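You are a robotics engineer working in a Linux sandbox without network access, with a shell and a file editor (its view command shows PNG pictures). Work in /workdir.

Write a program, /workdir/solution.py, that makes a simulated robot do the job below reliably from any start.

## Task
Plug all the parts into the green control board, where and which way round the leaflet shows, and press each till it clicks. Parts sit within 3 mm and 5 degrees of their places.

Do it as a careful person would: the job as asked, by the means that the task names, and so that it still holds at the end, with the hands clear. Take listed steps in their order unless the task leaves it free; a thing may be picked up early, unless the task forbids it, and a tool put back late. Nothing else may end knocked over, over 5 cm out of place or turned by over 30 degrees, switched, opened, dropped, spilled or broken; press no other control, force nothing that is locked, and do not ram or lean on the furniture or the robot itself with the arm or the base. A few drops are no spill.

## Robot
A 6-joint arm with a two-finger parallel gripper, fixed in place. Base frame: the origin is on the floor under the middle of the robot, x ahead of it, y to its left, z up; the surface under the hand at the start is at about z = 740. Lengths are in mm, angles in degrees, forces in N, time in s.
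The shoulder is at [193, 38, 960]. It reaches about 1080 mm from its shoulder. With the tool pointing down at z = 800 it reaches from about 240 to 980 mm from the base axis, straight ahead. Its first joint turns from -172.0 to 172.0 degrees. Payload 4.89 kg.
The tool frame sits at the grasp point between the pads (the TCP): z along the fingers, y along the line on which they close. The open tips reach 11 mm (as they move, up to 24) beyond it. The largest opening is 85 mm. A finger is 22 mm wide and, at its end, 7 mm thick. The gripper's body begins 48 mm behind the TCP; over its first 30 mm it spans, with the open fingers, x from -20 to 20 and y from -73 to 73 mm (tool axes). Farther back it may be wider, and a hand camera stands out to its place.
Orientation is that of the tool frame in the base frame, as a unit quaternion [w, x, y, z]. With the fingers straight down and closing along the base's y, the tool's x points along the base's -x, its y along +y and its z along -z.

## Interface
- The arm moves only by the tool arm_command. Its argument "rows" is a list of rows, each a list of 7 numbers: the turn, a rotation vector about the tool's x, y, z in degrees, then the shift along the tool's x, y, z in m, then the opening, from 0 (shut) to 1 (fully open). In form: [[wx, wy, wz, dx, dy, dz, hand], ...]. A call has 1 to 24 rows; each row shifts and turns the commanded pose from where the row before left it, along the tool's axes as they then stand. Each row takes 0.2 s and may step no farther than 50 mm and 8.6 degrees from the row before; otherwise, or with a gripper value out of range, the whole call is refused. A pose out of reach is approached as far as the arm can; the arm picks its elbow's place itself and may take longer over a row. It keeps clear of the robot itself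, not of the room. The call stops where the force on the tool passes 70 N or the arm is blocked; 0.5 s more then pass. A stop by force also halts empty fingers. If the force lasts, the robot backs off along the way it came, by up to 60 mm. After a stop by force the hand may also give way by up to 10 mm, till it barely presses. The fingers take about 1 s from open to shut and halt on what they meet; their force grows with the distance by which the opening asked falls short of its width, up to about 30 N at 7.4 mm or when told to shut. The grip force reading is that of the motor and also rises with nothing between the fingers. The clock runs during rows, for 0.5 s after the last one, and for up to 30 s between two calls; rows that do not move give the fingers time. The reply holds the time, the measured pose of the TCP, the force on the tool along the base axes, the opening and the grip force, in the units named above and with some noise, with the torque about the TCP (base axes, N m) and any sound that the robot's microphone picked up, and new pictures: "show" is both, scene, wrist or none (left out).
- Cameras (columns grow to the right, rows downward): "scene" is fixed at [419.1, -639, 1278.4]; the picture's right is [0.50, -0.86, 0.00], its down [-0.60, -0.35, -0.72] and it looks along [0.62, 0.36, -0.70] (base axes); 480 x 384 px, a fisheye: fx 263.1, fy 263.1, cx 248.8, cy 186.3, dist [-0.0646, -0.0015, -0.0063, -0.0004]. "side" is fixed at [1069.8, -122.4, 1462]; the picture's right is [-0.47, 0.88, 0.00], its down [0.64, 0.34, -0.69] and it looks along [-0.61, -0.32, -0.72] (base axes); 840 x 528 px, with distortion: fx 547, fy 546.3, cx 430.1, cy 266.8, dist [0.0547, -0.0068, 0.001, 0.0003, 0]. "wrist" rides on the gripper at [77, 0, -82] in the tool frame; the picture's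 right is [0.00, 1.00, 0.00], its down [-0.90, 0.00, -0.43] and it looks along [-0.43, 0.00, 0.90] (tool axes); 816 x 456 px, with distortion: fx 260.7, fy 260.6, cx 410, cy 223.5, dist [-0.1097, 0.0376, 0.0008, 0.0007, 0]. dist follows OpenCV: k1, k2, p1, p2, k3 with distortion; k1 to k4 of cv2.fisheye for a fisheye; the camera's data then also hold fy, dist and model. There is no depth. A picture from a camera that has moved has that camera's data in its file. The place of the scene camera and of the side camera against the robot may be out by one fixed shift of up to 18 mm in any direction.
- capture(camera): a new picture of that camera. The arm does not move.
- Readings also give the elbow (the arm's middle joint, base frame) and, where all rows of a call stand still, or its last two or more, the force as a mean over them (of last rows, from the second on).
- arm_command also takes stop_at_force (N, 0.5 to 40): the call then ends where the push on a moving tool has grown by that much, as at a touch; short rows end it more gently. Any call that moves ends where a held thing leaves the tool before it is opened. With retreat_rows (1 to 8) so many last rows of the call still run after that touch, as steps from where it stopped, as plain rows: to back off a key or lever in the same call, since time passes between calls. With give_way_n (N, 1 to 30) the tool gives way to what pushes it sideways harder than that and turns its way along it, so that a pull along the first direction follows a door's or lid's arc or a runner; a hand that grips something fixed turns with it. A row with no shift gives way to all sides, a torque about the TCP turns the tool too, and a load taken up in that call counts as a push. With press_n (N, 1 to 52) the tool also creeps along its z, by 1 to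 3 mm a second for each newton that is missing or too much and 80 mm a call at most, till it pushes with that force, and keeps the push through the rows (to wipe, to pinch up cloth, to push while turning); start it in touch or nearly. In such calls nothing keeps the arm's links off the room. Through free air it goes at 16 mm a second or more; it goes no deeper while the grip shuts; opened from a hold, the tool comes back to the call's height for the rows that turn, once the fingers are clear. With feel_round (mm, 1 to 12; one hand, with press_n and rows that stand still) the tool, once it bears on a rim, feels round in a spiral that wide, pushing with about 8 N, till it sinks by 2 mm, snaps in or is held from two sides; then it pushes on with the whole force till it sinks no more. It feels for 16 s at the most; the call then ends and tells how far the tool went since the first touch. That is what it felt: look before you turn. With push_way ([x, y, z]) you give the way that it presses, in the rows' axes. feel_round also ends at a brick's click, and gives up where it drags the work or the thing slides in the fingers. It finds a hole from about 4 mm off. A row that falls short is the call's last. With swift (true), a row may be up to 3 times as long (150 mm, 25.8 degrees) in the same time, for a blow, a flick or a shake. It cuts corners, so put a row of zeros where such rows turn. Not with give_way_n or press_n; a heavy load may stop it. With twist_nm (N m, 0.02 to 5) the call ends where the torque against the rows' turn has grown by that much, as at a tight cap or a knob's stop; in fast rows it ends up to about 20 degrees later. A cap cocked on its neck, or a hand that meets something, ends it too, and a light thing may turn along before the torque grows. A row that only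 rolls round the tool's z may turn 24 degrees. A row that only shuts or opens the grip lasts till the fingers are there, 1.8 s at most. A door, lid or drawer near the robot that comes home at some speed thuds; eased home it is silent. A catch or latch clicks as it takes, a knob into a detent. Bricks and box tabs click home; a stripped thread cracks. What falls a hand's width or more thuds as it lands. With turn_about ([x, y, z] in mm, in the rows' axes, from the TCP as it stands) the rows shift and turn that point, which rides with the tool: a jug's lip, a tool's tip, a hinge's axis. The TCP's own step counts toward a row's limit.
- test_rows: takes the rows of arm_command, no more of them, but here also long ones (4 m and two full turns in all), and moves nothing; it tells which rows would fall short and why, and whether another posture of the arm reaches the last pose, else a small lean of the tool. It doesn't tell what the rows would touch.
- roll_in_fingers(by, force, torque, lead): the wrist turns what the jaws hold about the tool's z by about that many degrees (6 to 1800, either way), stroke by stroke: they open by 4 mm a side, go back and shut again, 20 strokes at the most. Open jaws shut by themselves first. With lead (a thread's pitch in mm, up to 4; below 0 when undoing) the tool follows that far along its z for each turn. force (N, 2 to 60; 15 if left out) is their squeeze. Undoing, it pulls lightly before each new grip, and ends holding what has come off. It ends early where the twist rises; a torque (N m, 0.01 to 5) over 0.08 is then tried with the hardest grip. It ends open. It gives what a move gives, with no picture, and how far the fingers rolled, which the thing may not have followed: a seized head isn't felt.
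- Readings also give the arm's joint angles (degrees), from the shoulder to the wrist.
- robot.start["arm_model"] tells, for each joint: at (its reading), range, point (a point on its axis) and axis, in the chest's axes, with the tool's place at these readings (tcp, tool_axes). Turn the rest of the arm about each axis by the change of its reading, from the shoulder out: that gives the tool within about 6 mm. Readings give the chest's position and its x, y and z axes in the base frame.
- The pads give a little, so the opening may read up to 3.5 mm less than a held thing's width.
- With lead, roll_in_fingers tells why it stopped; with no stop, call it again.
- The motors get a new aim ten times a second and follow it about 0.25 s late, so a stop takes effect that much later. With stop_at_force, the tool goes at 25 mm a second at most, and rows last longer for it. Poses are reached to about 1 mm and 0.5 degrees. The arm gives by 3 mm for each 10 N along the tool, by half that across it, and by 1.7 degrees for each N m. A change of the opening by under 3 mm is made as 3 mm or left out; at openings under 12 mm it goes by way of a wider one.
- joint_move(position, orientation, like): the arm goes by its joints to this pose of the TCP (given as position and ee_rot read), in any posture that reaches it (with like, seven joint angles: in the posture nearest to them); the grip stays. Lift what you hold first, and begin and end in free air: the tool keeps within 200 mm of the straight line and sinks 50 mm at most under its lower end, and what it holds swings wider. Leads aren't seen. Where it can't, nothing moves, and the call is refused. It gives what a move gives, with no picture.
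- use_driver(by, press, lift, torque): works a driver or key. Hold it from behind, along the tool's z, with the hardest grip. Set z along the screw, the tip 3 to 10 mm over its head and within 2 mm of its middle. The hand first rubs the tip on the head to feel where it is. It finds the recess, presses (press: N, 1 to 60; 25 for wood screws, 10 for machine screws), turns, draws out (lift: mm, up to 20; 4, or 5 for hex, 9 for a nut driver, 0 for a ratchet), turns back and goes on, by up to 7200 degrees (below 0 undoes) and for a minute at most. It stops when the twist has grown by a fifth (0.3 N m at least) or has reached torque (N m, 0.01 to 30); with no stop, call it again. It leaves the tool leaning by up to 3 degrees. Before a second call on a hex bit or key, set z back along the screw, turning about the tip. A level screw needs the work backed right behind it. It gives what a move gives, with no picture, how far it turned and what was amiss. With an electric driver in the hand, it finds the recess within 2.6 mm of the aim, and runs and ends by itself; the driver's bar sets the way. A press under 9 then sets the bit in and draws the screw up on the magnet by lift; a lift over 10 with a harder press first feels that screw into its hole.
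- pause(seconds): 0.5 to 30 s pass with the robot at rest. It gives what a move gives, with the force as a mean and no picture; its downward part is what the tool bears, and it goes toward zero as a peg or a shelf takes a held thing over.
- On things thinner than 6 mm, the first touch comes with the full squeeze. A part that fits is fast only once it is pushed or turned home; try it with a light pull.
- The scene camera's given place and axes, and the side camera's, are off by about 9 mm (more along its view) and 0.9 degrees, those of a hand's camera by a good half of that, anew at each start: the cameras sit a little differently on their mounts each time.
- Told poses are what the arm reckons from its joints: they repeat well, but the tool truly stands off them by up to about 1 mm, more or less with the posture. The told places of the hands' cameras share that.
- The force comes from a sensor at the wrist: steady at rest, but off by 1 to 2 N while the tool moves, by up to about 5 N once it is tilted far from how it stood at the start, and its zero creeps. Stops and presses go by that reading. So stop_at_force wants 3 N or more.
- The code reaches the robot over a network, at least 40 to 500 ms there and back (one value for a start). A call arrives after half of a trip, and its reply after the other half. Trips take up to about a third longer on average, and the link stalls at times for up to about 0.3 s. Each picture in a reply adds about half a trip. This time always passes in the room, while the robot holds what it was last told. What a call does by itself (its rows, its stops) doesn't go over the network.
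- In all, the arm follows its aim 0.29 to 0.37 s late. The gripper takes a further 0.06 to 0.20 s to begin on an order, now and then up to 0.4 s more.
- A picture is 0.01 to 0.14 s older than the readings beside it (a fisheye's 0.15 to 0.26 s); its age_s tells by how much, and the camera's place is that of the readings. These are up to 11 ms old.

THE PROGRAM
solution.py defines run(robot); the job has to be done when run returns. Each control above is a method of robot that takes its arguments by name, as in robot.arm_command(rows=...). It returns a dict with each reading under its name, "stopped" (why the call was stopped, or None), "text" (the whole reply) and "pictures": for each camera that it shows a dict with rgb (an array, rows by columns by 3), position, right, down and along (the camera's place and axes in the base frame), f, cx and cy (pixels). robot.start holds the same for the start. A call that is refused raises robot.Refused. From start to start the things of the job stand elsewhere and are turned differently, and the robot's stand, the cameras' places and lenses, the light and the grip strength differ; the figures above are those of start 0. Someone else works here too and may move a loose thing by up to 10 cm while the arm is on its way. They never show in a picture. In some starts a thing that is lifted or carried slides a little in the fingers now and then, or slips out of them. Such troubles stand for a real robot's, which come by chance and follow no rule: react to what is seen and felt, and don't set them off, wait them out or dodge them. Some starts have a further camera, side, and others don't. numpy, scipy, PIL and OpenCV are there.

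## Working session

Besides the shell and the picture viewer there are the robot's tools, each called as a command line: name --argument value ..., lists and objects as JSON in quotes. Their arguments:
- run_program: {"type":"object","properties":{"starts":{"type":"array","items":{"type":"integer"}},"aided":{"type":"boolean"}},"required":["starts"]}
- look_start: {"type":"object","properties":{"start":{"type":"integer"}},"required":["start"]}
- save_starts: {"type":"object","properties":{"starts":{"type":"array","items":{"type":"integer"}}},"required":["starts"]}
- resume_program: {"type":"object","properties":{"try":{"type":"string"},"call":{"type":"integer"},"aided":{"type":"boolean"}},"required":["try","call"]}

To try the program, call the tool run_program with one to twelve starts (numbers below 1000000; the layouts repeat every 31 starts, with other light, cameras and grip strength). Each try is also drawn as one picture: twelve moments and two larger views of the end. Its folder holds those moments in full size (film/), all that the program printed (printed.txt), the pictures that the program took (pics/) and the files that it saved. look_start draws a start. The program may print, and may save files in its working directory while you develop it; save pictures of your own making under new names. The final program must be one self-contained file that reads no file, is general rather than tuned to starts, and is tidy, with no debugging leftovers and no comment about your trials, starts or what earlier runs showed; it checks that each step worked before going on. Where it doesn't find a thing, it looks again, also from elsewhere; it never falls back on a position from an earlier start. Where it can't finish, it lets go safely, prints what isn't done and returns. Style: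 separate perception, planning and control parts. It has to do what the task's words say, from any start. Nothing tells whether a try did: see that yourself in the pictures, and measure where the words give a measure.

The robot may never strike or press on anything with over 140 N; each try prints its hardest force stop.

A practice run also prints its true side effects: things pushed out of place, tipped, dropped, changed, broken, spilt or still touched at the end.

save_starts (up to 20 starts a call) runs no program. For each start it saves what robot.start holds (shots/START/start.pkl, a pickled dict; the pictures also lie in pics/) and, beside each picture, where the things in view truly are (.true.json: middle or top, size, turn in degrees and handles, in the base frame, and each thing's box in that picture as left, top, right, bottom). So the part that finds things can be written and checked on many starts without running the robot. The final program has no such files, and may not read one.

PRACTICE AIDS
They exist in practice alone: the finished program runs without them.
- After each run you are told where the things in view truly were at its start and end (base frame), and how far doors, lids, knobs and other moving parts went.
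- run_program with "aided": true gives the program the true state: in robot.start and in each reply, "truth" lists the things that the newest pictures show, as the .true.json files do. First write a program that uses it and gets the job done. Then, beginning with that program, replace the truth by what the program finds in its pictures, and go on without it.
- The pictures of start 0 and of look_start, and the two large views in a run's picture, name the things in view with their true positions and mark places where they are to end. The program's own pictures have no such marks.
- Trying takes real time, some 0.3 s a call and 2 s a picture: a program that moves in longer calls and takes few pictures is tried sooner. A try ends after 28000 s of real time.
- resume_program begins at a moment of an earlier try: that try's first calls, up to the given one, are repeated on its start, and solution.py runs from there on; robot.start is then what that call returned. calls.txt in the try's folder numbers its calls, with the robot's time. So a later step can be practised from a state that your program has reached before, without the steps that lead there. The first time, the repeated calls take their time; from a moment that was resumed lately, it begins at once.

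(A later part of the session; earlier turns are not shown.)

```bash
cd /workdir && cat src/e_control.py | tail -n +421; cat dev/spy.py dev/m_all.py dev/pr.sh
```

```text
        self.arm = Arm(robot, self.scene)
        self.scout = Scout(self.arm, self.scene)

    def planner(self, kind, without=None):
        return Planner(self.arm.kinematics, self.scene, kind, without)

    def fit(self, kind):
        """Bring one more part of this kind into a socket. Whether that worked."""
        before = len(self.scene.seated)
        for _ in range(HANDLINGS):
            try:
                self.handle(kind)
            except Trouble as trouble:
                print(f"{kind.name}: {trouble}")
                self.free_hand()
            if len(self.scene.seated) > before:
                return True
        return False

    def handle(self, kind):
        """Pick a part up once, and take it to its socket or to a place for a better grasp."""
        part = None
        for part in self.scout.find(kind):
            seat = self.scene.seat_under(part)
            if seat is not None:
                return self.press_with_fingertips(part, seat)
            planner = self.planner(kind, part)
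            plan = planner.plan_pick(part, planner.sockets())
            if plan is not None:
                return self.carry(part, *plan)
        if part is None:
            raise Trouble("it wasn't found")
        self.make_room(part)

    def make_room(self, part):
        """Move the nearest part that can be moved away from one that can't be grasped."""
        others = [other for other in self.scene.loose if 0 < norm(other.middle - part.middle) < 130]
        for other in sorted(others, key=lambda other: norm(other.middle - part.middle)):
            other = self.scout.study(other, [])
            if other is not None:
                planner = self.planner(other.kind, other)
                plan = planner.plan_pick(other, planner.rests_at(planner.free_spots(avoid=part.middle)))
                if plan is not None:
                    return self.carry(other, *plan)
        raise Trouble("there is no way to grasp it")

    def carry(self, part, grasp, tool, station):
        note("plan", part.kind.name, station.role, grasp.widths, grasp.costs, grasp.press_costs, "lean", angle_between(tool[:3, 2], -UP),
             "then", angle_between((station.pose @ grasp.tools[0])[:3, 2], -UP), "tips", lowest_tip(tool, grasp.widths[0]) - self.scene.bench[2, 3])
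        self.pick(part, grasp, tool)
        if station.role == "socket":
            self.plug_in(station)
        else:
            self.set_down(station)

    # ---- taking a part ----

    def pick(self, part, grasp, tool):
        arm, scene, width = self.arm, self.scene, grasp.widths[0]
        from_part = inverse(part.pose) @ tool
        arm.command = open_width(width, "source")
        arm.travel(hover_over(tool))
        self.scout.confirm(part)
        tool = part.pose @ from_part
        arm.move(hover_over(tool, 24))
        arm.correct(0.5)
        if arm.creep(hover_over(tool, 2)) > 1:
            raise Trouble("the fingers met something on the way down")
        room = lowest_tip(tool, width) - scene.bench[2, 3]
        bench = arm.touch_down(4 + room) if room < 2.5 else None
        note("touch", room, None if bench is None else bench - scene.bench[2, 3])
        if bench is not None:
            if bench - scene.bench[2, 3] > 2.5:
                raise Trouble("the fingers stand on something beside the part")
            tool = shift(z=bench - scene.bench[2, 3]) @ tool
        arm.move(tool)
        arm.correct(0.5)
        arm.set_opening(0)
        note("grip", arm.opening, width, arm.reading["force"], untwist(inverse(tool) @ arm.tool))
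        if abs(arm.opening - width) > 2.5:
            raise Trouble(f"the fingers closed to {arm.opening:.1f} mm, not {width:.1f}")
        scene.loose.remove(part)
        hold = arm.hold = Hold(part.kind, grasp)
        hold.in_tool = twist(untwist(inverse(arm.tool) @ tool) * (0, 1, 0, 1, 0, 1)) @ hold.in_tool
        hold.imprint = Imprint(part.kind.shape, hold.in_tool, self.scout.view())
        arm.move(hover_over(tool), 6)

    # ---- setting it somewhere ----

    def arrive(self, station):
        """Bring the held part over a station. Returns its pose there, and the view from above."""
        arm, hold, scene = self.arm, self.arm.hold, self.scene
        on_board = inverse(scene.board) @ station.pose
        for attempt in range(3):
            arm.travel(hover_over(station.pose @ inverse(hold.in_tool)))
            view = self.scout.view()
            slid = self.scout.check_hold(view)
            if station.role == "socket":
                before = scene.board
                if not self.scout.check_board(view) and attempt == 0:
                    self.scout.refind_board()
                station = replace(station, pose=scene.board @ on_board)
                slid = max(slid, *gap(before, scene.board))
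            wanted = hover_over(station.pose @ inverse(hold.in_tool))
            if slid > 2.5:
                station = self.planner(hold.kind).plan_put(hold.grasp, [station])
                if station is None:
                    raise Trouble("the part can't be set there as it is now held")
                on_board = inverse(scene.board) @ station.pose
                wanted = hover_over(station.pose @ inverse(hold.in_tool))
            if max(gap(arm.aim, wanted)) < 15:
                return station.pose @ inverse(hold.in_tool)
        raise Trouble("the part or its place keeps moving")

    def enter(self, tool, entry):
        """Lower the held part into a socket or pocket. How far it stays above its place."""
        arm = self.arm
        arm.move(shift(z=entry + 16) @ tool, 8)
        if arm.creep(shift(z=entry + 2.5) @ tool) > 1:
            return entry
        arm.correct(0.25)
        arm.creep(shift(z=-3) @ tool, 1.5)
        for feel in (0.0, 3.0):
            note("enter", (arm.tool - tool)[:3, 3], arm.reading["force"])
            if (arm.tool - tool)[2, 3] > 2.8:
                arm.press(GUIDE_FORCE, feel)
        return (arm.tool - tool)[2, 3]

    def plug_in(self, station):
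        arm, hold = self.arm, self.arm.hold
        on_board = inverse(self.scene.board) @ station.pose
        for _ in range(3):
            tool = self.arrive(replace(station, pose=self.scene.board @ on_board))
            clicks, weight = arm.clicks, arm.weight()
            if self.enter(tool, hold.kind.entry) < 3.5 and arm.clicks == clicks:
                arm.press_home()
            note("pressed", arm.clicks > clicks, untwist(inverse(tool) @ arm.tool)[:3], (arm.tool - tool)[:3, 3], arm.reading["force"])
            at = arm.aim
            for up in (1.5, 3):
                arm.move(shift(z=up) @ at, 1)
                note("pull", up, arm.weight() - weight, (arm.tool - at)[2, 3])
            arm.move(at, 1)
            if arm.clicks > clicks:
                self.scene.seated.append((hold.kind, station.seat))
                return self.let_go("socket")
            self.scout.view()
            arm.move(hover_over(arm.aim), 5)
        raise Trouble("the part doesn't go into its socket")

    def set_down(self, station):
        arm, hold = self.arm, self.arm.hold
        tool = self.arrive(station)
        if station.role == "pocket":
            height = self.enter(tool, 11.0)
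        else:
            arm.move(hover_over(tool, 28))
            height = arm.creep(hover_over(tool, 3))
            height = height + 3 if height > 0 else arm.creep(hover_over(tool, -3), 0.8) - 3
        note("set down", station.role, height)
        if height > 6:
            self.scene.clutter = np.vstack([self.scene.clutter, station.pose[:3, 3] + 20 * UP])
            raise Trouble("something is in the way where the part was to be set down")
        self.scene.loose.append(Part(hold.kind, arm.tool @ hold.in_tool))
        self.let_go(station.role)

    def let_go(self, role):
        arm = self.arm
        width, arm.hold = arm.hold.width, None
        arm.set_opening(open_width(width, role))
        arm.move(hover_over(arm.aim, 14), 3)
        arm.move(hover_over(arm.aim, HOVER - 14))

    def press_with_fingertips(self, part, seat):
        """Press home a part that already stands in its socket."""
        arm, scene = self.arm, self.scene
        tool = self.planner(part.kind, part).plan_press(part.pose)
        if tool is None:
            raise Trouble("the fingertips can't reach the part's top")
        arm.command = 0.0
        arm.travel(hover_over(tool))
        self.scout.confirm(part)
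        arm.creep(shift(z=-8) @ tool, 2.5)
        clicked = arm.press_home()
        proud = lowest_tip(arm.tool, 0) - scene.board[2, 3] - seat[2] - part.kind.shape.high[2]
        note("fingertips", clicked, proud)
        arm.move(hover_over(tool), 8)
        if not clicked and proud > 0.7:
            raise Trouble("the part doesn't click")
        scene.loose.remove(part)
        scene.seated.append((part.kind, seat))

    def free_hand(self):
        """After some trouble: set down what the hand holds, and rise clear."""
        arm = self.arm
        for _ in range(3):
            try:
                if arm.hold is None:
                    if arm.command == 0 and arm.opening > 2:
                        arm.set_opening(open_width(arm.opening, "source"))
                    return arm.move(hover_over(arm.aim, max(0, self.scene.bench[2, 3] + 90 - arm.aim[2, 3])), 5)
                arm.move(hover_over(arm.aim, max(0, self.scene.bench[2, 3] + 90 - arm.aim[2, 3])), 5)
                planner = self.planner(arm.hold.kind)
                station = planner.plan_put(arm.hold.grasp, planner.rests_at(planner.free_spots()))
                if station is None:
                    raise Trouble("there is nowhere to set the part down")
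                self.set_down(station)
            except Trouble as trouble:
                print(f"While freeing the hand: {trouble}")


# ---------------- development only ----------------
import pickle, time, sys, traceback
np.set_printoptions(precision=2, suppress=True, linewidth=200)
LOG = []
T0 = time.process_time()
class Spy:
    def __init__(s, robot): s._r = robot; s.start = robot.start; s.Refused = robot.Refused; s.n = 0; s.truth = robot.start.get('truth')
    def arm_command(s, **k):
        r = s._r.arm_command(**k); s.n += 1
        if r.get('pictures'): s.truth = r.get('truth')
        opts = {a: b for a, b in k.items() if a not in ('rows', 'push_way')}
        if (r['stopped'] and 'as was asked' not in r['stopped']) or r.get('heard') or k.get('press_n', 0) > 1:
            print(f"   #{s.n} t{r['time_s']} {opts} heard={r.get('heard')} went={r.get('the tool went since the first touch')} F={r['force']} w={r['grip_width']} :: {str(r['stopped'])[:100]}")
        return r
_view = Scout.view
def view(self):
    pic = {}
    orig = self.arm.picture
    def picture():
        pic['p'] = orig(); return pic['p']
    self.arm.picture = picture
    try: v = _view(self)
    finally: del self.arm.picture
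    sc = self.scene; v.n = self.arm.robot.n
    LOG.append(dict(n=v.n, who=[f.name for f in traceback.extract_stack()[-5:-1]], pic={k: x for k, x in pic['p'].items() if k != 'rgb'}, opening=self.arm.opening,
                    correction=self.camera.correction.copy(), gain=self.camera.gain.copy(), board=sc.board, leaflet=sc.leaflet, holder=sc.holder,
                    loose=[(p.kind.name, p.pose) for p in sc.loose], seated=[(k.name, s) for k, s in sc.seated],
                    hold=None if self.arm.hold is None else (self.arm.hold.kind.name, self.arm.hold.in_tool), truth=self.arm.robot.truth,
                    offset=self.arm.offset.copy(), miss=untwist(inverse(self.arm.aim) @ self.arm.tool), time=self.arm.reading['time_s']))
    if self.arm.hold is not None and self.arm.robot.truth:
        h = self.arm.hold; mid = apply(v.tool @ h.in_tool, h.kind.shape.middle)
        c = [t for t in self.arm.robot.truth if t['name'] == h.kind.name and 'centre' in t]
        if c:
            t = min(c, key=lambda t: norm(t['centre'] - mid)); T = v.tool @ h.in_tool
            print(f'  v{len(LOG) - 1} TRUE-held d(tool)', (t['centre'] - mid) @ v.tool[:3, :3], 'tilt', t.get('tilt'), f'vs {angle_between(T[:3, 2], UP):.1f} yaw', t.get('yaw'), f'vs {heading(T[:3, 0]):.1f}')
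    return v
Scout.view = view
def dump(scene=None):
    import resource; print('mem MB', resource.getrusage(resource.RUSAGE_SELF).ru_maxrss // 1024)
    pickle.dump(LOG, open('views.pkl', 'wb'))
    print('cpu', round(time.process_time() - T0))
def note(*a):
    def f(x):
        if isinstance(x, Verdict): return f'[ev {x.evidence:.0f} c {x.colour:.2f} o {x.outline:.2f} q {x.quality:.2f} f {x.faint:.2f}]'
        if isinstance(x, float): return f'{x:.2f}'
        return str(x)
    print(f'  v{len(LOG) - 1}', *map(f, a))
def run(robot):
    robot = Spy(robot); fitter = Fitter(robot); scene = fitter.scene; done = []
    try:
        fitter.scout.survey()
        print('mount', untwist(fitter.scout.camera.correction), 'board', untwist(scene.board)[2:], 'views', len(LOG), 't', fitter.arm.reading['time_s'])
        print('missing', [k.name for k in Counter([k for k in KINDS for _ in k.seats]) - Counter(p.kind for p in scene.loose)], 'n', len(scene.loose))
        for kind in KINDS:
            for _ in kind.seats:
                print('==', kind.name, 'call', robot.n, 't', fitter.arm.reading['time_s'])
                done.append(fitter.fit(kind))
                if fitter.arm.hold: return
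                if not done[-1]: return
        v = []
        for _ in range(2): v.append(fitter.scout.look_at(scene.board[:3, 3], 190, v))
    finally:
        print('.\n' * 700)
        dump(); print('DONE', sum(done))
#!/bin/sh
# compact log
sed -e 's/; the commanded pose is now.*//' -e "s/{'press_n': /P/; s/'feel_round': /f/; s/stopped in row [0-9]*: //; s/it sank and bears again, or is held from two sides/sank/" $1 | cut -c1-170
```

```bash
cd /workdir && sed -n 1,400p src/c_perception.py
```

```text
# ======================================================================================
# Perception: colours and outlines of the models, matched against pictures
# ======================================================================================

MISMATCH = 5.0           # the most that one pixel of the wrong colour can cost
SHADES = {"table": (0.4, 0.2), "wood": (0.4, 0.25), "black": (1.4, 0.3), "silver": (0.8, 0.35),
          "white": (0.45, 0.2)}  # spread of the log of the brightness, downward and upward
GROUND = [COLOURS.index("table"), COLOURS.index("wood")]


@cache
def colour_table():
    """How unlikely each colour of the palette is to look like this, in any shade and glare."""
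    levels = ((np.arange(64, dtype=np.float32) + 0.5) / 4) ** 2
    seen = np.stack(np.meshgrid(levels, levels, levels, indexing="ij"), -1)
    level = seen.mean(-1)
    tint = seen - level[..., None]
    table = np.empty((*level.shape, len(COLOURS)), np.float32)
    for index, (name, colour) in enumerate(PALETTE.items()):
        own_level, own_tint = np.mean(colour), np.subtract(colour, np.mean(colour))
        shade = level / own_level
        if norm(own_tint) > 12:
            shade = np.clip(tint @ own_tint / (own_tint @ own_tint), 0.02, shade)
        elif name == "black":
            shade = np.minimum(shade, 1.1)
        darker, lighter = SHADES.get(name, (0.65, 0.22))
        misfit = norm(tint - shade[..., None] * own_tint, axis=-1) / (2.0 + 0.03 * level)
        table[..., index] = (misfit ** 2 / 2 + (level - shade * own_level) / 18
                             + (np.log(shade) / np.where(shade < 1, darker, lighter)) ** 2 / 2)
    return np.minimum(table, MISMATCH)


def colour_costs(colours):
    cells = (np.sqrt(colours.clip(0, 255)) * 4).astype(int)
    return colour_table()[cells[..., 0], cells[..., 1], cells[..., 2]]


class Camera:
    """What is learnt of a camera: how it truly sits on its mount, and its colour balance."""

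    def __init__(self):
        self.correction = np.eye(4)
        self.gain = np.array([0.85, 0.95, 0.88])

    def view(self, picture, opening=None, scene=None):
        view = View(self, picture, opening)
        if scene is not None and scene.board is not None:
            self._balance(view, scene)
        burnt = (view.rgb.max(-1) > 248) & (view.rgb.min(-1) > 205)
        view.rgb *= np.float32(self.gain)
        view.rgb[burnt] = view.rgb[burnt].max(-1, keepdims=True)
        return view

    def _balance(self, view, scene):
        """Set the gains so that the bench round the board looks as in the palette."""
        points = np.array(list(product(range(-300, 301, 6), range(-300, 301, 6), [0])))
        points = apply(scene.bench, points[(np.abs(points) > (125, 95, 0)).any(1)])
        if scene.leaflet is not None:
            points = points[apply(inverse(scene.leaflet), points)[:, 1] < -10]
        colours, seen = view.sample(points[None])
        balanced = colours[seen] * self.gain
        grey = colours[seen][np.ptp(balanced, axis=1) < 0.22 * balanced.mean(1)]
        if len(grey) > 150:
            level = grey.mean(1)
            usual = np.abs(level / np.percentile(level, 62) - 1) < 0.07
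            self.gain = np.divide(PALETTE["table"], np.median(grey[usual], 0))


class View:
    """One picture with its camera's pose; for the wrist camera, with the hand masked out."""

    def __init__(self, camera, picture, opening):
        self.camera, self.lens = camera, Lens(picture)
        self.rgb = picture["rgb"].astype(np.float32)
        left, _, right = np.linalg.svd(np.array([picture[k] for k in ("right", "down", "along")]).T)
        self.told = pose(left @ right, picture["position"])
        self.free = np.zeros(self.rgb.shape[:2], np.uint8)
        self.free[2:-2, 2:-2] = 1
        if opening is not None:
            fingers = finger(opening)
            for solid in [*fingers, *[s.moved(turn("z", 180)) for s in fingers], *PALM[:1]]:
                pixels = self.pixels(apply(self.tool, Shape([solid], 4).edge_samples[0]))
                pixels = pixels[pixels[:, 0] > -1e3]
                if len(pixels):
                    cv2.fillConvexPoly(self.free, cv2.convexHull(np.int32(pixels + 0.5)), 0)
            self.free = cv2.erode(self.free, np.ones((3, 3), np.uint8))

    @property
    def pose(self):
        return self.told @ self.camera.correction

    @property
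    def tool(self):
        return self.told @ inverse(CAMERA)

    @property
    def origin(self):
        return self.pose[:3, 3]

    def pixels(self, points):
        return self.lens.project(apply(inverse(self.pose), points))

    def read(self, pixels):
        """Colours at a grid of pixels, and which of them show the room and not the hand."""
        columns, rows = np.float32(pixels[..., 0]), np.float32(pixels[..., 1])
        return (cv2.remap(self.rgb, columns, rows, cv2.INTER_CUBIC).clip(0),
                cv2.remap(self.free, columns, rows, cv2.INTER_NEAREST) > 0)

    def sample(self, points):
        return self.read(self.pixels(points))

    def flat(self, frame, half_size, cell):
        """The picture laid onto the frame's plane z = 0: rows run along its y, columns along x."""
        x, y = np.meshgrid(*[np.arange(-round(half / cell), round(half / cell) + 1) * cell
                             for half in np.broadcast_to(half_size, 2)])
        return self.sample(apply(frame, np.stack([x, y, 0 * x], -1)))

    def shows(self, point, radius):
        """The share of a level ring round the point that is in view."""
        angles = np.linspace(0, 2 * np.pi, 12, endpoint=False)
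        return self.sample((point + radius * np.c_[np.cos(angles), np.sin(angles), 0 * angles])[None])[1].mean()

    def resolution(self, point):
        return self.lens.focal[0] / norm(point - self.origin)


def first_hits(things, origin, points):
    """For the rays through the points: the distance to the nearest thing, and its colour."""
    rays = unit(points - origin)
    depths, colours = np.full(len(rays), np.inf), np.full(len(rays), GROUND[0])
    for shape, at in things:
        centre = apply(at, shape.middle) - origin
        near = np.flatnonzero(norm(np.cross(rays, centre), axis=1) < shape.radius)
        if len(near):
            depth, solid = shape.cast(apply(inverse(at), origin), rays[near] @ at[:3, :3])
            closer = depth < depths[near]
            depths[near[closer]], colours[near[closer]] = depth[closer], shape.colours[solid[closer]]
    return depths, colours


def hidden(points, view, things, depth):
    """Which points lie more than depth behind one of the things."""
    return first_hits(things, view.origin, points)[0] < norm(points - view.origin, axis=1) - depth


# ---- flat things: the board, the leaflet and the holder ----

def mosaic(views, frame, half_size, cell, feature):
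    """The mean over the views of a feature of the colours on a plane; 0 where none shows it."""
    total, count = 0.0, 1e-6
    for view in views:
        colours, seen = view.flat(frame, half_size, cell)
        total, count = total + feature(colours) * seen[..., None], count + seen[..., None]
    return np.float32(total / count)


def match_flat(image, template, cell, yaws, x_range, y_range):
    """The best score of a template on a mosaic, and its pose there, turned about the middle."""
    middle = (np.array(image.shape[1::-1]) - 1) / 2
    half = (np.array(template.shape[1::-1]) - 1) / 2
    low = np.array([x_range[0], y_range[0]]) / cell - half
    size = np.int32(np.array([x_range[1], y_range[1]]) / cell + half - low + 1)
    best = (-np.inf, None)
    for yaw in yaws:
        rotation = turn("z", yaw)[:2, :2]
        turned = cv2.warpAffine(image, np.c_[rotation, middle + rotation @ low], size,
                                flags=cv2.INTER_LINEAR | cv2.WARP_INVERSE_MAP)
        _, score, _, where = cv2.minMaxLoc(cv2.matchTemplate(turned, template, cv2.TM_CCORR))
        if score > best[0]:
            best = (score, turn("z", yaw) @ shift(*(low + half + where) * cell))
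    return best


def top_view(shape, half_size, cell):
    """The colour of the shape at each cell, seen from above; the bench's where it isn't."""
    x, y = np.meshgrid(*[np.arange(-round(h / cell), round(h / cell) + 1) * cell for h in half_size])
    _, colours = first_hits([(shape, np.eye(4))], np.array([0, 0, 5e3]), np.c_[x.flat, y.flat, 0 * x.ravel()])
    return colours.reshape(x.shape)


def share(mask):
    return np.float32(mask / mask.sum())


def brightness(colours):
    """Log of the brightness of grey things, as against the bench; 0 for coloured ones."""
    level = colours.mean(-1, keepdims=True) + 1
    grey = np.ptp(colours, axis=-1, keepdims=True) < 0.22 * level
    return np.log(level / PALETTE["table"][0]).clip(-0.5, 0.45) * grey


def find_boards(views, centre, reach):
    """(score, pose) of what looks like the board within reach of a point, best first."""
    def green_and_dark(colours):
        red, green, blue = np.moveaxis(colours + 8, -1, 0)
        greenness = np.clip((green / np.maximum(red, 0.9 * blue) - 1.12) / 0.25, 0, 1)
        return np.stack([greenness, -np.log(green / 70).clip(-0.9, 0.2)], -1)

    cell = 3.0
    frame = shift(*centre[:2], BENCH_HEIGHT + BOARD_HEIGHT)
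    image = mosaic(views, frame, reach + 200, cell, green_and_dark)
    colours = top_view(BOARD, (135, 105), cell)
    print_, sockets = (colours == COLOURS.index(name) for name in ("pcb", "black"))
    round_it = np.isin(colours, [GROUND[0], COLOURS.index("silver")])
    template = np.dstack([share(print_) - share(round_it), share(sockets) - share(print_)])
    density = cv2.blur(image[..., 0], (45, 45)) - cv2.blur(image[..., 0], (101, 101))
    found = []
    for _ in range(4):
        _, _, _, where = cv2.minMaxLoc(density)
        cv2.circle(density, where, 45, -1.0, -1)
        window = np.dstack([cv2.getRectSubPix(np.ascontiguousarray(layer), (141, 141), where)
                            for layer in np.moveaxis(image, -1, 0)])
        score, at = match_flat(window, template, cell, range(0, 360, 3), (-45, 45), (-45, 45))
        found.append((score, frame @ shift(*(np.array(where) - (len(image) - 1) / 2) * cell) @ at))
    return sorted(found, key=lambda item: -item[0])


def find_leaflet(views, scene):
    """Score and pose of the leaflet, by its long white lower edge that faces the board."""
    cell = 3.0
    x, y = np.meshgrid(np.arange(-80, 81) * cell, np.arange(-24, 25) * cell)
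    across = np.abs(x) < LEAFLET_WIDTH / 2
    template = (share(across & (y > 0) & (y < 14)) - share(across & (y < 0) & (y > -14))
                + 0.5 * share(across & (y > 45)) - 0.5 * share(across & (y < -14) & (y > -40))
                + 0.15 * share(across & (y > 0) & (y < 25)) - 0.15 * share(~across & (y > 0) & (y < 25)))
    image = mosaic(views, scene.bench, 540, cell, brightness)
    score, at = match_flat(image, template, cell, np.arange(0, 360, 1.5), (-150, 150), (90, 300))
    return score, scene.bench @ at


def find_holder(views, scene):
    """Score and pose of the white holder strip, with its x along the leaflet's."""
    cell = 2.0
    frame = scene.leaflet.copy()
    frame[:3, 3] = scene.bench[:3, 3] + (0, 0, 5)
    x, y = np.meshgrid(np.arange(-62, 63) * cell, np.arange(-17, 18) * cell)
    inside = (np.abs(x) < HOLDER.high[0]) & (np.abs(y) < HOLDER.high[1])
    ends = np.abs(x) > HOLDER.high[0] - 14
    template = (share(inside) - share(~inside)
                + 0.3 * share(inside & ends) - 0.3 * share(~inside & ends & (np.abs(y) < 20)))
    image = mosaic(views, frame, 440, cell, brightness)
    rows, columns = np.mgrid[:len(image), :len(image)] * cell - 440
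    points = apply(frame, np.stack([columns, rows, 0 * rows], -1))
    image[apply(inverse(scene.leaflet), points)[..., 1] > -10] = 0
    image[(np.abs(apply(inverse(scene.board), points)[..., :2]) < (112, 82)).all(-1)] = 0
    score, at = match_flat(image, template, cell, np.arange(-90, 90, 1.5), (-240, 240), (-300, 300))
    return score, frame @ at @ shift(z=-5)


# ---- the board's print, which fixes its pose and the camera's mount ----

LETTER_WIDTHS = {"I": 0.278, "M": 0.833, **dict.fromkeys("FLTZ", 0.611),
                 **dict.fromkeys("EPSVY", 0.667), **dict.fromkeys("ABCDNRU", 0.722),
                 **dict.fromkeys("GO", 0.778)}
PRINT_CELL = 0.25


@cache
def print_template(text):
    """The text in bold capitals, in the cells and the row order of View.flat."""
    em, fine = 7.55, 16
    width, height, stroke = sum(LETTER_WIDTHS[c] for c in text) * em, 0.688 * em, 0.135 * em
    size = np.round((np.array([width, height]) / 2 + 1.5) / PRINT_CELL).astype(int) * 2 + 1
    canvas = np.zeros(size[::-1] * int(fine * PRINT_CELL), np.uint8)
    left = -width / 2
    for letter in text:
        glyph = cv2.putText(np.zeros((400, 400), np.uint8), letter, (50, 300),
                            cv2.FONT_HERSHEY_SIMPLEX, 10, 255)
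        dots = np.argwhere(glyph)[:, ::-1]
        dots = (dots - dots.min(0) + 0.5) / (np.ptp(dots, axis=0) + 1)
        advance = LETTER_WIDTHS[letter] * em
        inset = (0.015 if letter in "AVYT" else 0.055) * em + stroke / 2
        dots = dots * (advance - 2 * inset, stroke - height) + (left + inset, (height - stroke) / 2)
        for dot in dots * fine + np.array(canvas.shape[::-1]) / 2 - 0.5:
            cv2.circle(canvas, np.int32(dot * 16), int(stroke * fine * 8), 255, -1, shift=4)
        left += advance
    return cv2.GaussianBlur(np.float32(cv2.resize(canvas, size, interpolation=cv2.INTER_AREA)), (0, 0), 1)


def read_labels(view, board, reach, things=()):
    """Points of the board's print, in its frame, and the pixels at which the view shows them."""
    points, pixels = [], []
    for text, x, y in LABELS:
        template = print_template(text)
        half = (np.array(template.shape[::-1]) - 1) / 2 * PRINT_CELL
        frame = board @ shift(x, y)
        outline = apply(frame, list(product(np.linspace(1.5 - half[0], half[0] - 1.5, 7), (-2, 2), [0])))
        clear = (view.sample(outline[None])[1] & ~hidden(outline, view, things, 2)).mean()
        if view.resolution(frame[:3, 3]) < 0.9 or clear < 0.3:
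            continue
        patch = view.flat(frame, half + reach, PRINT_CELL)[0][..., 0].copy()
        scores = cv2.matchTemplate(patch, template, cv2.TM_CCOEFF_NORMED)
        _, score, _, (column, row) = cv2.minMaxLoc(scores)
        inside = 0 < column < scores.shape[1] - 1 and 0 < row < len(scores) - 1
        if inside and score > (0.68 if clear == 1 else 0.8):
            peak = np.add((column, row), (vertex(*scores[row, column - 1:column + 2]),
                                          vertex(*scores[row - 1:row + 2, column])))
            points.append((x, y, 0))
            pixels.append(view.pixels(apply(frame, [*(peak * PRINT_CELL - reach), 0])))
    return np.reshape(points, (-1, 3)), np.reshape(pixels, (-1, 2))


def vertex(before, peak, after):
    """Where a parabola through three values, one step apart, has its top."""
    return 0.5 * (before - after) / np.minimum(before + after - 2 * peak, -1e-9)


def register_board(views, board, reach, things, height_doubt=0.7, calibrate=False):
    """The board's pose from its print, and how many labels agree; may also set the mount."""
    camera = views[0].camera
    agreeing = 0
    for radius in (reach, 2.0):
        sightings = [(view, *read_labels(view, board, radius, things)) for view in views]
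        if not any(len(points) for _, points, _ in sightings):
            return board, 0

        def misses(values):
            at, mount = board @ twist([0, 0, *values[:4]]), camera.correction
            if calibrate:
                mount = twist(values[4:])
            return np.vstack([view.lens.project(apply(inverse(view.told @ mount) @ at, points)) - pixels
                              for view, points, pixels in sightings])

        doubts = [reach / 5, reach, reach, height_doubt] + [0.7, 0.7, 0.7, 6, 6, 8] * calibrate
        start = np.r_[np.zeros(4), untwist(camera.correction)][:len(doubts)]
        values = solve_robustly(lambda v: np.r_[misses(v).ravel() / 0.3, v / doubts], start, 20)
        agreeing = int((norm(misses(values), axis=1) < 1.5).sum())
        board = board @ twist([0, 0, *values[:4]])
        if calibrate:
            camera.correction = twist(values[4:])
    return board, agreeing


# ---- solid things: poses from colours, then from outlines ----

@dataclass
class Trace:
    """Points on a shape's edges, and what a view shows of those edges."""

    points: np.ndarray       # in the shape's frame
    pixels: np.ndarray       # where the edge was found
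    normals: np.ndarray      # of the edge in the picture
    weights: np.ndarray      # how clearly it was found
    contrasts: np.ndarray    # how clearly it should show

    def misses(self, lens, shape_in_camera):
        return ((lens.project(apply(shape_in_camera, self.points)) - self.pixels) * self.normals).sum(1)


def trace_outline(shape, at, view, reach, things):
    """Look for the shape's visible colour edges up to reach pixels aside of where they should be."""
    origin = apply(inverse(at), view.origin)
    points, tangents = shape.edge_samples
    sights = points - origin
    sides = np.cross(tangents, unit(sights))
    keep = (norm(sides, axis=1) > 0.3) & (shape.cast(origin, unit(sights))[0] > norm(sights, axis=1) - 0.15)
    points, tangents, sides = points[keep], tangents[keep], unit(sides[keep])
    colours = []
    for side in (-0.25, 0.25):
        depth, solid = shape.cast(origin, unit(points + side * sides - origin))
        colours.append(np.where(np.isfinite(depth), shape.colours[solid], -1))
    world = apply(at, points)
    keep = (colours[0] != colours[1]) & ~hidden(world, view, things, 4)
    keep &= view.sample(world[None])[1][0] if len(world) else False
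    if not keep.any():
        return Trace(*[np.zeros((0, *size)) for size in ([3], [2], [2], [], [])])
    points, colours = points[keep], np.array(colours)[:, keep]
    pixels = view.pixels(world[keep])
    along = unit(view.pixels(apply(at, points + 0.1 * tangents[keep])) - pixels)
    normals = along[:, ::-1] * (-1, 1)
    aside = view.pixels(apply(at, points + 0.1 * sides[keep])) - pixels
    normals *= np.sign((aside * normals).sum(1))[:, None]

    steps = np.arange(-reach - 2, reach + 2.1, 0.5)
    lines = pixels[:, None] + steps[:, None] * normals[:, None]
    profile = np.mean([view.read(lines + step * along[:, None])[0] for step in (-0.8, 0, 0.8)], 0)
    slope = norm(profile[:, 2:] - profile[:, :-2], axis=-1)
    slope = (slope[:, 1:-3] + 2 * slope[:, 2:-2] + slope[:, 3:-1]) / 4
    likeness = np.exp(-0.5 * colour_costs(profile))
    rows = np.arange(len(points))
    inner = likeness[rows, :, colours.max(0)]
    before, after = (np.where(colour[:, None] < 0, 1.15 - inner, likeness[rows, :, colour])
                     for colour in colours)
    strength = slope[:, 1:-1] / (slope[:, 1:-1] + 30) * np.sqrt(before[:, 1:-7] * after[:, 7:-1])
    strength *= (slope[:, 1:-1] >= slope[:, 2:]) & (slope[:, 1:-1] > slope[:, :-2])
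    strength *= view.read(lines)[1][:, 4:-4]
    best = (strength * np.exp(-(steps[4:-4] / (1.3 * reach)) ** 2)).argmax(1)
    weights = np.clip((strength[rows, best] - 0.05) / 0.22, 0, 1)
    offsets = steps[4 + best] + 0.5 * vertex(*(slope[rows, best + k] for k in range(3))).clip(-1, 1)
    shades = np.array(list(PALETTE.values()))[np.maximum(colours, GROUND[0])]
    contrasts = np.clip(norm(shades[0] - shades[1], axis=1) / 110, 0.25, 1) ** 2
    return Trace(points, pixels + offsets[:, None] * normals, normals, weights, contrasts)


def refine(shape, at, views, doubts, things=(), axes=np.eye(3), reaches=(5, 3, 2, 1.5)):
    """Fit a pose to the outlines in the views.

    The doubts tell how far it may turn about and move along the given axes.
```

```bash
cd /workdir && sed -n 401,760p src/c_perception.py
```

```text
    """
    pivot = pose(axes, apply(at, shape.middle))
    local = inverse(pivot) @ at
    values = np.zeros(6)
    for reach in reaches:
        traces = [(view.lens, inverse(view.pose) @ pivot,
                   trace_outline(shape, pivot @ twist(values) @ local, view, reach, things))
                  for view in views]

        def residuals(candidate):
            moved = twist(candidate) @ local
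            misses = [trace.misses(lens, to_camera @ moved) * trace.weights for lens, to_camera, trace in traces]
            return np.concatenate([np.concatenate(misses) / (0.3 * reach), 3 * candidate / doubts])

        values = solve_robustly(residuals, values, 4, 1.0, exact=6)
    return pivot @ twist(values) @ local


def outline_support(shape, at, view, things):
    """The shares of the outline and of its faint edges that the view confirms, and their points.

    The outline may be shifted a little as a whole, as the arm knows its own place only so well.
    """
    trace = trace_outline(shape, at, view, 2.5, things)
    misses = trace.misses(view.lens, inverse(view.pose) @ at)
    shifts = np.array(list(product(np.arange(-1.2, 1.3, 0.4), repeat=2)))
    hits = np.exp(-((misses + shifts @ trace.normals.T) / 1.1) ** 2) * np.minimum(2 * trace.weights, 1)
    hits = hits[(hits @ trace.contrasts).argmax()]
    faint = hits[trace.contrasts < 0.4]
    return (hits @ trace.contrasts / (trace.contrasts.sum() + 1e-6),
            (faint.sum() + 4) / (len(faint) + 10), len(misses))


class Patch:
    """The colours that a view shows round a point, as evidence for something new there."""

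    def __init__(self, view, centre, half_size, cell, things):
        self.origin, self.centre, self.cell = view.origin, centre, cell
        sight = unit(centre - view.origin)
        right = unit(np.cross(view.pose[:3, 1], sight))
        self.axes = np.array([right, np.cross(sight, right)])
        self.half = int(np.ceil(half_size / cell))
        steps = np.arange(-self.half, self.half + 1) * cell
        self.points = centre + np.stack(np.meshgrid(steps, steps), -1) @ self.axes
        colours, self.seen = view.sample(self.points)
        self.costs = colour_costs(colours)
        self.depths, known = (values.reshape(self.seen.shape) for values in
                              first_hits(things, self.origin, self.points.reshape(-1, 3)))
        self.gains = (ground_costs(self.costs, known, 2.5 / cell)[..., None] - self.costs) * self.seen[..., None]

    def draw(self, shape, at, points):
        """Depth and colour (-1 where it misses) of the shape along the rays through the points."""
        rays = unit(points.reshape(-1, 3) - self.origin) @ at[:3, :3]
        depth, solid = shape.cast(apply(inverse(at), self.origin), rays)
        return depth, np.where(np.isfinite(depth), shape.colours[solid], -1)

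    def search(self, shape, poses):
        """For poses centred on the patch: the evidence at the best shift, and that shift."""
        size = int(np.ceil(shape.radius / self.cell))
        inner = slice(self.half - size, self.half + size + 1)
        drawn = np.array([self.draw(shape, at, self.points[inner, inner])[1] for at in poses])
        scores = 0
        for colour in np.unique(shape.colours):
            windows = np.lib.stride_tricks.sliding_window_view(self.gains[..., colour], (2 * size + 1,) * 2)
            scores = scores + np.float32(drawn == colour) @ windows.reshape(len(windows) ** 2, -1).T
        rows, columns = np.divmod(scores.argmax(1), len(windows))
        return scores.max(1) * self.cell ** 2, (np.c_[columns, rows] - inner.start) * self.cell @ self.axes

    def weigh(self, shape, at):
        """The evidence for the shape at this pose, and the share of its colours that match."""
        depth, colours = self.draw(shape, at, self.points)
        shown = np.flatnonzero((colours >= 0) & self.seen.ravel() & (depth < self.depths.ravel() + 4))
        gains, costs = (values.reshape(-1, len(COLOURS))[shown, colours[shown]]
                        for values in (self.gains, self.costs))
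        return gains.sum() * self.cell ** 2, (1 - costs / MISMATCH).sum() / max(len(shown), 1)


def ground_costs(costs, known, slack):
    """How unlike the bench, or the known things within slack cells, each pixel is."""
    ground = np.minimum(costs[..., GROUND[0]], costs[..., GROUND[1]] + 0.7)
    kernel = np.ones((2 * int(slack) + 1,) * 2, np.uint8)
    for colour in np.unique(known):
        near = cv2.dilate(np.uint8(known == colour), kernel) > 0
        ground = np.where(near, np.minimum(ground, costs[..., colour]), ground)
    return ground


@dataclass
class Verdict:
    evidence: float          # for the part as against the background, in mm squared
    colour: float            # share of its area that has the right colour
    outline: float           # share of its outline that is found, by contrast
    faint: float             # share of its faint edges, as of metal on the bench, that is found

    @property
    def quality(self):
        return self.colour * self.outline

    @property
    def convincing(self):
        return self.quality > 0.22 and self.evidence > 180

    @property
    def score(self):
        return max(self.evidence, 1.0) * (0.25 + self.quality) * (1 + self.faint)


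def judge(shape, at, views, things):
    """How well the views bear out a shape at a pose; those spoilt by glare or shade count less."""
    middle = apply(at, shape.middle)
    rows, weights = [], []
    for view in views:
        evidence, colour = Patch(view, middle, shape.radius, 0.8, things).weigh(shape, at)
        outline, faint, count = outline_support(shape, at, view, things)
        rows.append((evidence, colour, outline, faint))
        weights.append(count * view.resolution(middle) * (0.1 + colour * outline) ** 1.5 + 1e-6)
    return Verdict(*np.average(rows, 0, weights))


# ---- loose parts ----

MAP_CELL = 1.5


def compare_with_scene(view, scene, height):
    """For a map at this height over the bench: its points, and what the view shows at them.

    The masks tell where it shows the bare bench, something known, and something unknown.
    """
    frame = scene.bench @ shift(z=height)
    colours, seen = view.flat(frame, WORK_RADIUS, MAP_CELL)
    steps = (np.arange(len(seen)) - len(seen) // 2) * MAP_CELL
    points = apply(frame, np.stack([*np.meshgrid(steps, steps), np.zeros(seen.shape)], -1))
    seen &= scene.is_open(points) & (norm(points - view.origin, axis=-1) < view.lens.focal[0] / 0.5)
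    known = np.full(seen.shape, GROUND[0])
    known[seen] = first_hits(scene.things(), view.origin, points[seen])[1]
    costs = colour_costs(colours)
    telling = [i for i, name in enumerate(COLOURS) if name not in ("silver", "white", "pcb")]
    unknown = seen & (ground_costs(costs, known, 2) - costs[..., telling].min(-1) > 1.2)
    bare = seen & (known == GROUND[0]) & (costs[..., GROUND[0]] < 2)
    return points, bare, seen & (known != GROUND[0]), unknown


def find_spots(view, scene):
    """(strength, point) of the places where something lies that isn't yet accounted for."""
    def blurred(mask, sigma):
        return cv2.GaussianBlur(np.float32(mask), (0, 0), sigma / MAP_CELL)

    points, bare, known, unknown = compare_with_scene(view, scene, 8)
    response = (blurred(unknown, 5) - 0.6 * blurred(unknown, 15)) * (blurred(bare | known, 20) > 0.22)
    peaks = (response == cv2.dilate(response, np.ones((13, 13)))) & (response > 0.25)
    return sorted(zip(response[peaks], points[peaks]), key=lambda spot: -spot[0])


def find_clutter(views, scene):
    """Points over the leads and whatever else lies on the bench, besides the known things."""
    votes = 0.0
    for view in views:
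        points, bare, _, unknown = compare_with_scene(view, scene, 2)
        votes = votes + (1.0 * unknown - (bare & ~unknown)) / norm(points - view.origin, axis=-1) ** 3
    return points[votes > 0] + 3 * UP


def bench_share(views, point):
    """How much of what the views show round a point has the bench's colour; 1 if they show none."""
    square = point + np.array([list(product(range(-50, 51, 10), range(-50, 51, 10), [0]))])
    colours = np.vstack([colours[seen] for colours, seen in (view.sample(square) for view in views)])
    return (colour_costs(colours)[:, GROUND[0]] < 2).mean() if len(colours) else 1.0


def find_bench_points(scene):
    """A grid over the span of the board and the parts, all of which lie on the bench."""
    span = np.vstack([apply(scene.board, BOARD.corners), *[part.middle for part in scene.loose]])
    edges = ConvexHull(span[:, :2]).equations
    points = apply(scene.bench, list(product(range(-400, 401, 20), range(-400, 401, 20), [0])))
    return points[(points[:, :2] @ edges[:, :2].T + edges[:, 2] < 0).all(1)]


def best_views(views, point, count):
    """The views that show the point best."""
    def worth(view):
        return view.shows(point, 22) ** 2 * view.resolution(point) * unit(view.origin - point)[2]
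    return sorted((view for view in views if view.shows(point, 10) > 0.6), key=worth, reverse=True)[:count]


def levels_under(point, scene):
    """The heights over the bench on which a part at this point may lie."""
    x, y, _ = np.abs(apply(inverse(scene.board), point))
    if x < 125 and y < 95:
        return [BOARD_HEIGHT + 3] * bool(x < 105 and y < 75) + [5.0] * bool(x > 95 or y > 65)
    if scene.holder is not None and (np.abs(apply(inverse(scene.holder), point)[:2]) < (128, 38)).all():
        return [3.0]
    return [0.0]


def guess_poses(kind, patch, floor, any_tilt):
    """(evidence, pose) for the ways in which the kind could lie on the floor in the patch."""
    shape = kind.shape
    attitudes = [rest for rest, _ in kind.rests]
    if any_tilt:
        attitudes = [turn("x", tilt) @ turn("z", roll) for tilt in np.arange(0, 181, 22.5)
                     for roll in np.arange(0, 360 / kind.symmetry, 22.5 / max(np.sin(np.radians(tilt)), 0.01))]
    turns = np.array([turn("z", yaw) @ attitude for attitude in attitudes for yaw in range(0, 360, 15)])
    turns[:, :3, 3] = 0
    middles = spread(turns, shape.middle[None])[:, 0]
    heights = floor + middles[:, 2] - spread(turns, shape.corners)[..., 2].min(1)

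    def placed(targets):
        sights = targets - patch.origin
        poses = turns.copy()
        poses[:, :3, 3] = patch.origin + sights * ((heights - patch.origin[2]) / sights[..., 2])[:, None] - middles
        return poses

    evidence, shifts = patch.search(shape, placed(patch.centre))
    poses, guesses = placed(patch.centre + shifts), []
    for index in np.argsort(-evidence)[:150]:
        if len(guesses) < 8 and all(turn_between(kind, poses[index], other) > 35 for _, other in guesses):
            guesses.append((evidence[index], poses[index]))
    return guesses


def turn_between(kind, first, second):
    """The angle between two poses of a part, but for turns that make no difference to it."""
    traces = [np.trace(first[:3, :3].T @ (second @ twin)[:3, :3]) for twin in kind.twins]
    return np.degrees(np.arccos(np.clip((max(traces) - 1) / 2, -1, 1)))


def overlap(first, second):
    """The share of one part's edges that lie well inside the other part, whichever is more."""
    return max((b.kind.shape.distance(apply(inverse(b.pose) @ a.pose, a.kind.shape.edge_samples[0])) < -0.5).mean()
               for a, b in ((first, second), (second, first)))


def lies_flat(kind, at, scene):
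    """Whether a part at this pose is on the bare bench, in one of its ways to rest."""
    lowest = apply(at, kind.shape.corners)[:, 2].min() - scene.bench[2, 3]
    return (levels_under(apply(at, kind.shape.middle), scene) == [0.0] and abs(lowest) < 1.5
            and level_out(kind, at, 0, 4) is not at)


def settle(kind, at, views, scene, things, reaches=(5, 3, 2, 1.5)):
    """Refine the pose of a part that lies flat on the bench, or anyhow on something else."""
    doubts = (20, 20, 30, 15, 15, 10)
    if lies_flat(kind, at, scene):
        at, doubts = level_out(kind, at, scene.bench[2, 3], 4), (0.4, 0.4, 30, 15, 15, 0.4)
    fitted = refine(kind.shape, at, views, doubts, things, reaches=reaches)
    if kind.symmetry > 2:
        fitted = fitted @ turn("z", -untwist(inverse(at) @ fitted)[2])
    return fitted


def level_out(kind, at, floor, limit):
    """The nearest pose in which the part rests on the floor, if it is within limit degrees."""
    ups = np.array([(rest @ twin)[2, :3] for rest, _ in kind.rests for twin in kind.twins])
    up = ups[(ups @ at[2, :3]).argmax()]
    if up @ at[2, :3] < np.cos(np.radians(limit)):
        return at
    righting = pose(Rotation.align_vectors([UP], [at[:3, :3] @ up])[0].as_matrix())
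    at = turned_about(apply(at, kind.shape.middle), righting) @ at
    return shift(z=floor - apply(at, kind.shape.corners)[:, 2].min()) @ at


def identify(point, views, kinds, scene, without=None, any_tilt=False):
    """The part of one of these kinds that best explains the views at a point, or None."""
    views = best_views(views, point, 3)
    if not views:
        return None
    things = scene.things(without)
    guesses = []
    for kind in kinds:
        patch = Patch(views[0], point, kind.shape.radius + 16, kind.shape.radius / 15, things)
        marked = patch.gains[..., [COLOURS.index(name) for name in kind.mark]].max(-1) > 1.2
        if marked.sum() * patch.cell ** 2 > 10:
            for level in levels_under(point, scene):
                found = guess_poses(kind, patch, scene.bench[2, 3] + level, any_tilt)
                guesses += [(evidence, kind, at) for evidence, at in found[:8 if len(kinds) == 1 else 3]]
    guesses.sort(key=lambda guess: -guess[0])
    parts = [fit_part(kind, at, views, scene, things) for evidence, kind, at in guesses[:8]
             if evidence > max(100.0, 0.6 * guesses[0][0])]
    return max(parts, key=lambda part: part.verdict.score, default=None)


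def fit_part(kind, at, views, scene, things):
    at = settle(kind, at, views, scene, things)
    return Part(kind, at, views, judge(kind.shape, at, views, things))


def polish(part, scene, things):
    """Fit again from poses turned a little, as long as that gives a better fit."""
    for _ in range(4):
        axes = "z" if lies_flat(part.kind, part.pose, scene) else "xyz"
        poses = [turned_about(part.middle, turn(axis, angle)) @ part.pose
                 for axis in axes for angle in (-12, -6, 6, 12)]
        best = max((fit_part(part.kind, at, part.views, scene, things) for at in poses),
                   key=lambda other: other.verdict.score)
        if best.verdict.score < 1.03 * part.verdict.score:
            break
        part = best
    return part


# ---- a part in the hand ----

def edge_field(view):
    """The edges in a view, as complex numbers: doubled direction, and clearness up to 1."""
    image = cv2.GaussianBlur(np.sqrt(view.rgb), (0, 0), 0.6)
    slopes = cv2.Sobel(image, cv2.CV_32F, 1, 0) + 1j * cv2.Sobel(image, cv2.CV_32F, 0, 1)
    return (slopes ** 2).sum(-1) / ((np.abs(slopes) ** 2).sum(-1) + 16) * view.free


class Imprint:
    """The edges that a part showed when it had just been grasped, to tell later how it has slid."""

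    def __init__(self, shape, in_tool, view):
        at = view.tool @ in_tool
        corners = view.pixels(apply(at, shape.corners))
        low = np.maximum(np.int32(corners.min(0)) - 3, 0)
        high = np.minimum(np.int32(corners.max(0)) + 4, view.lens.size)
        pixels = np.stack(np.meshgrid(*map(np.arange, low, high)), -1)
        rays = view.lens.rays(pixels) @ view.pose[:3, :3].T
        depths = first_hits([(shape, at)], view.origin, view.origin + rays.reshape(-1, 3))[0]
        depths = cv2.erode(depths.reshape(rays.shape[:2]).clip(0, 1e3), np.ones((4, 4)))
        edges = edge_field(view)[pixels[..., 1], pixels[..., 0]]
        chosen = (depths < 999) & (np.abs(edges) > 0.25) & (pixels[..., 0] % 2 == 0)
        self.points = apply(inverse(view.tool), view.origin + rays[chosen] * depths[chosen, None])
        self.edges, self.in_tool = edges[chosen], in_tool
        self.middle = apply(in_tool, shape.middle)

    def locate(self, view):
        """The part's pose in the tool's frame now, and how well the view agrees with that.

        Between the pads it can turn about the tool's y, and slide across or along the line of sight.
        """
        along = unit((self.middle - CAMERA[:3, 3]) * (1, 0, 1))
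        across = np.cross((0, 1, 0), along)
        best = np.zeros(3)
        for steps, counts in (((10, 0.5, 3), (3, 30, 4)), ((2, 0.15, 0.7), (4, 8, 4))):
            ranges = [np.arange(-count, count + 1) * step for step, count in zip(steps, counts)]
            trials = best + np.array(list(product(*ranges)))
            slides = shift(*self.middle) @ turn("y", trials[:, 0]) @ shift(*-self.middle)
            slides[:, :3, 3] += trials[:, 1:] @ [across, along]
            scores = self.agreement(view, slides)
            chosen = (scores - np.abs(trials) @ (0.012, 0.004, 0.015)).argmax()
            best = trials[chosen]
        return slides[chosen] @ self.in_tool, scores[chosen]

    def agreement(self, view, slides):
        """For each slide, how well the view shows the edges again; 1 if just as they were."""
        field = edge_field(view)
        field = np.float32(np.dstack([field.real, field.imag]))
        scores = []
        for first in range(0, len(slides), 500):
            to_camera = inverse(view.pose) @ view.tool @ slides[first:first + 500]
            pixels = np.float32(view.lens.project(spread(to_camera, self.points)))
            found = cv2.remap(field, pixels[..., 0], pixels[..., 1], cv2.INTER_LINEAR)
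            scores.append(found[..., 0] @ self.edges.real + found[..., 1] @ self.edges.imag)
        return np.concatenate(scores) / (np.abs(self.edges) ** 2).sum()
```

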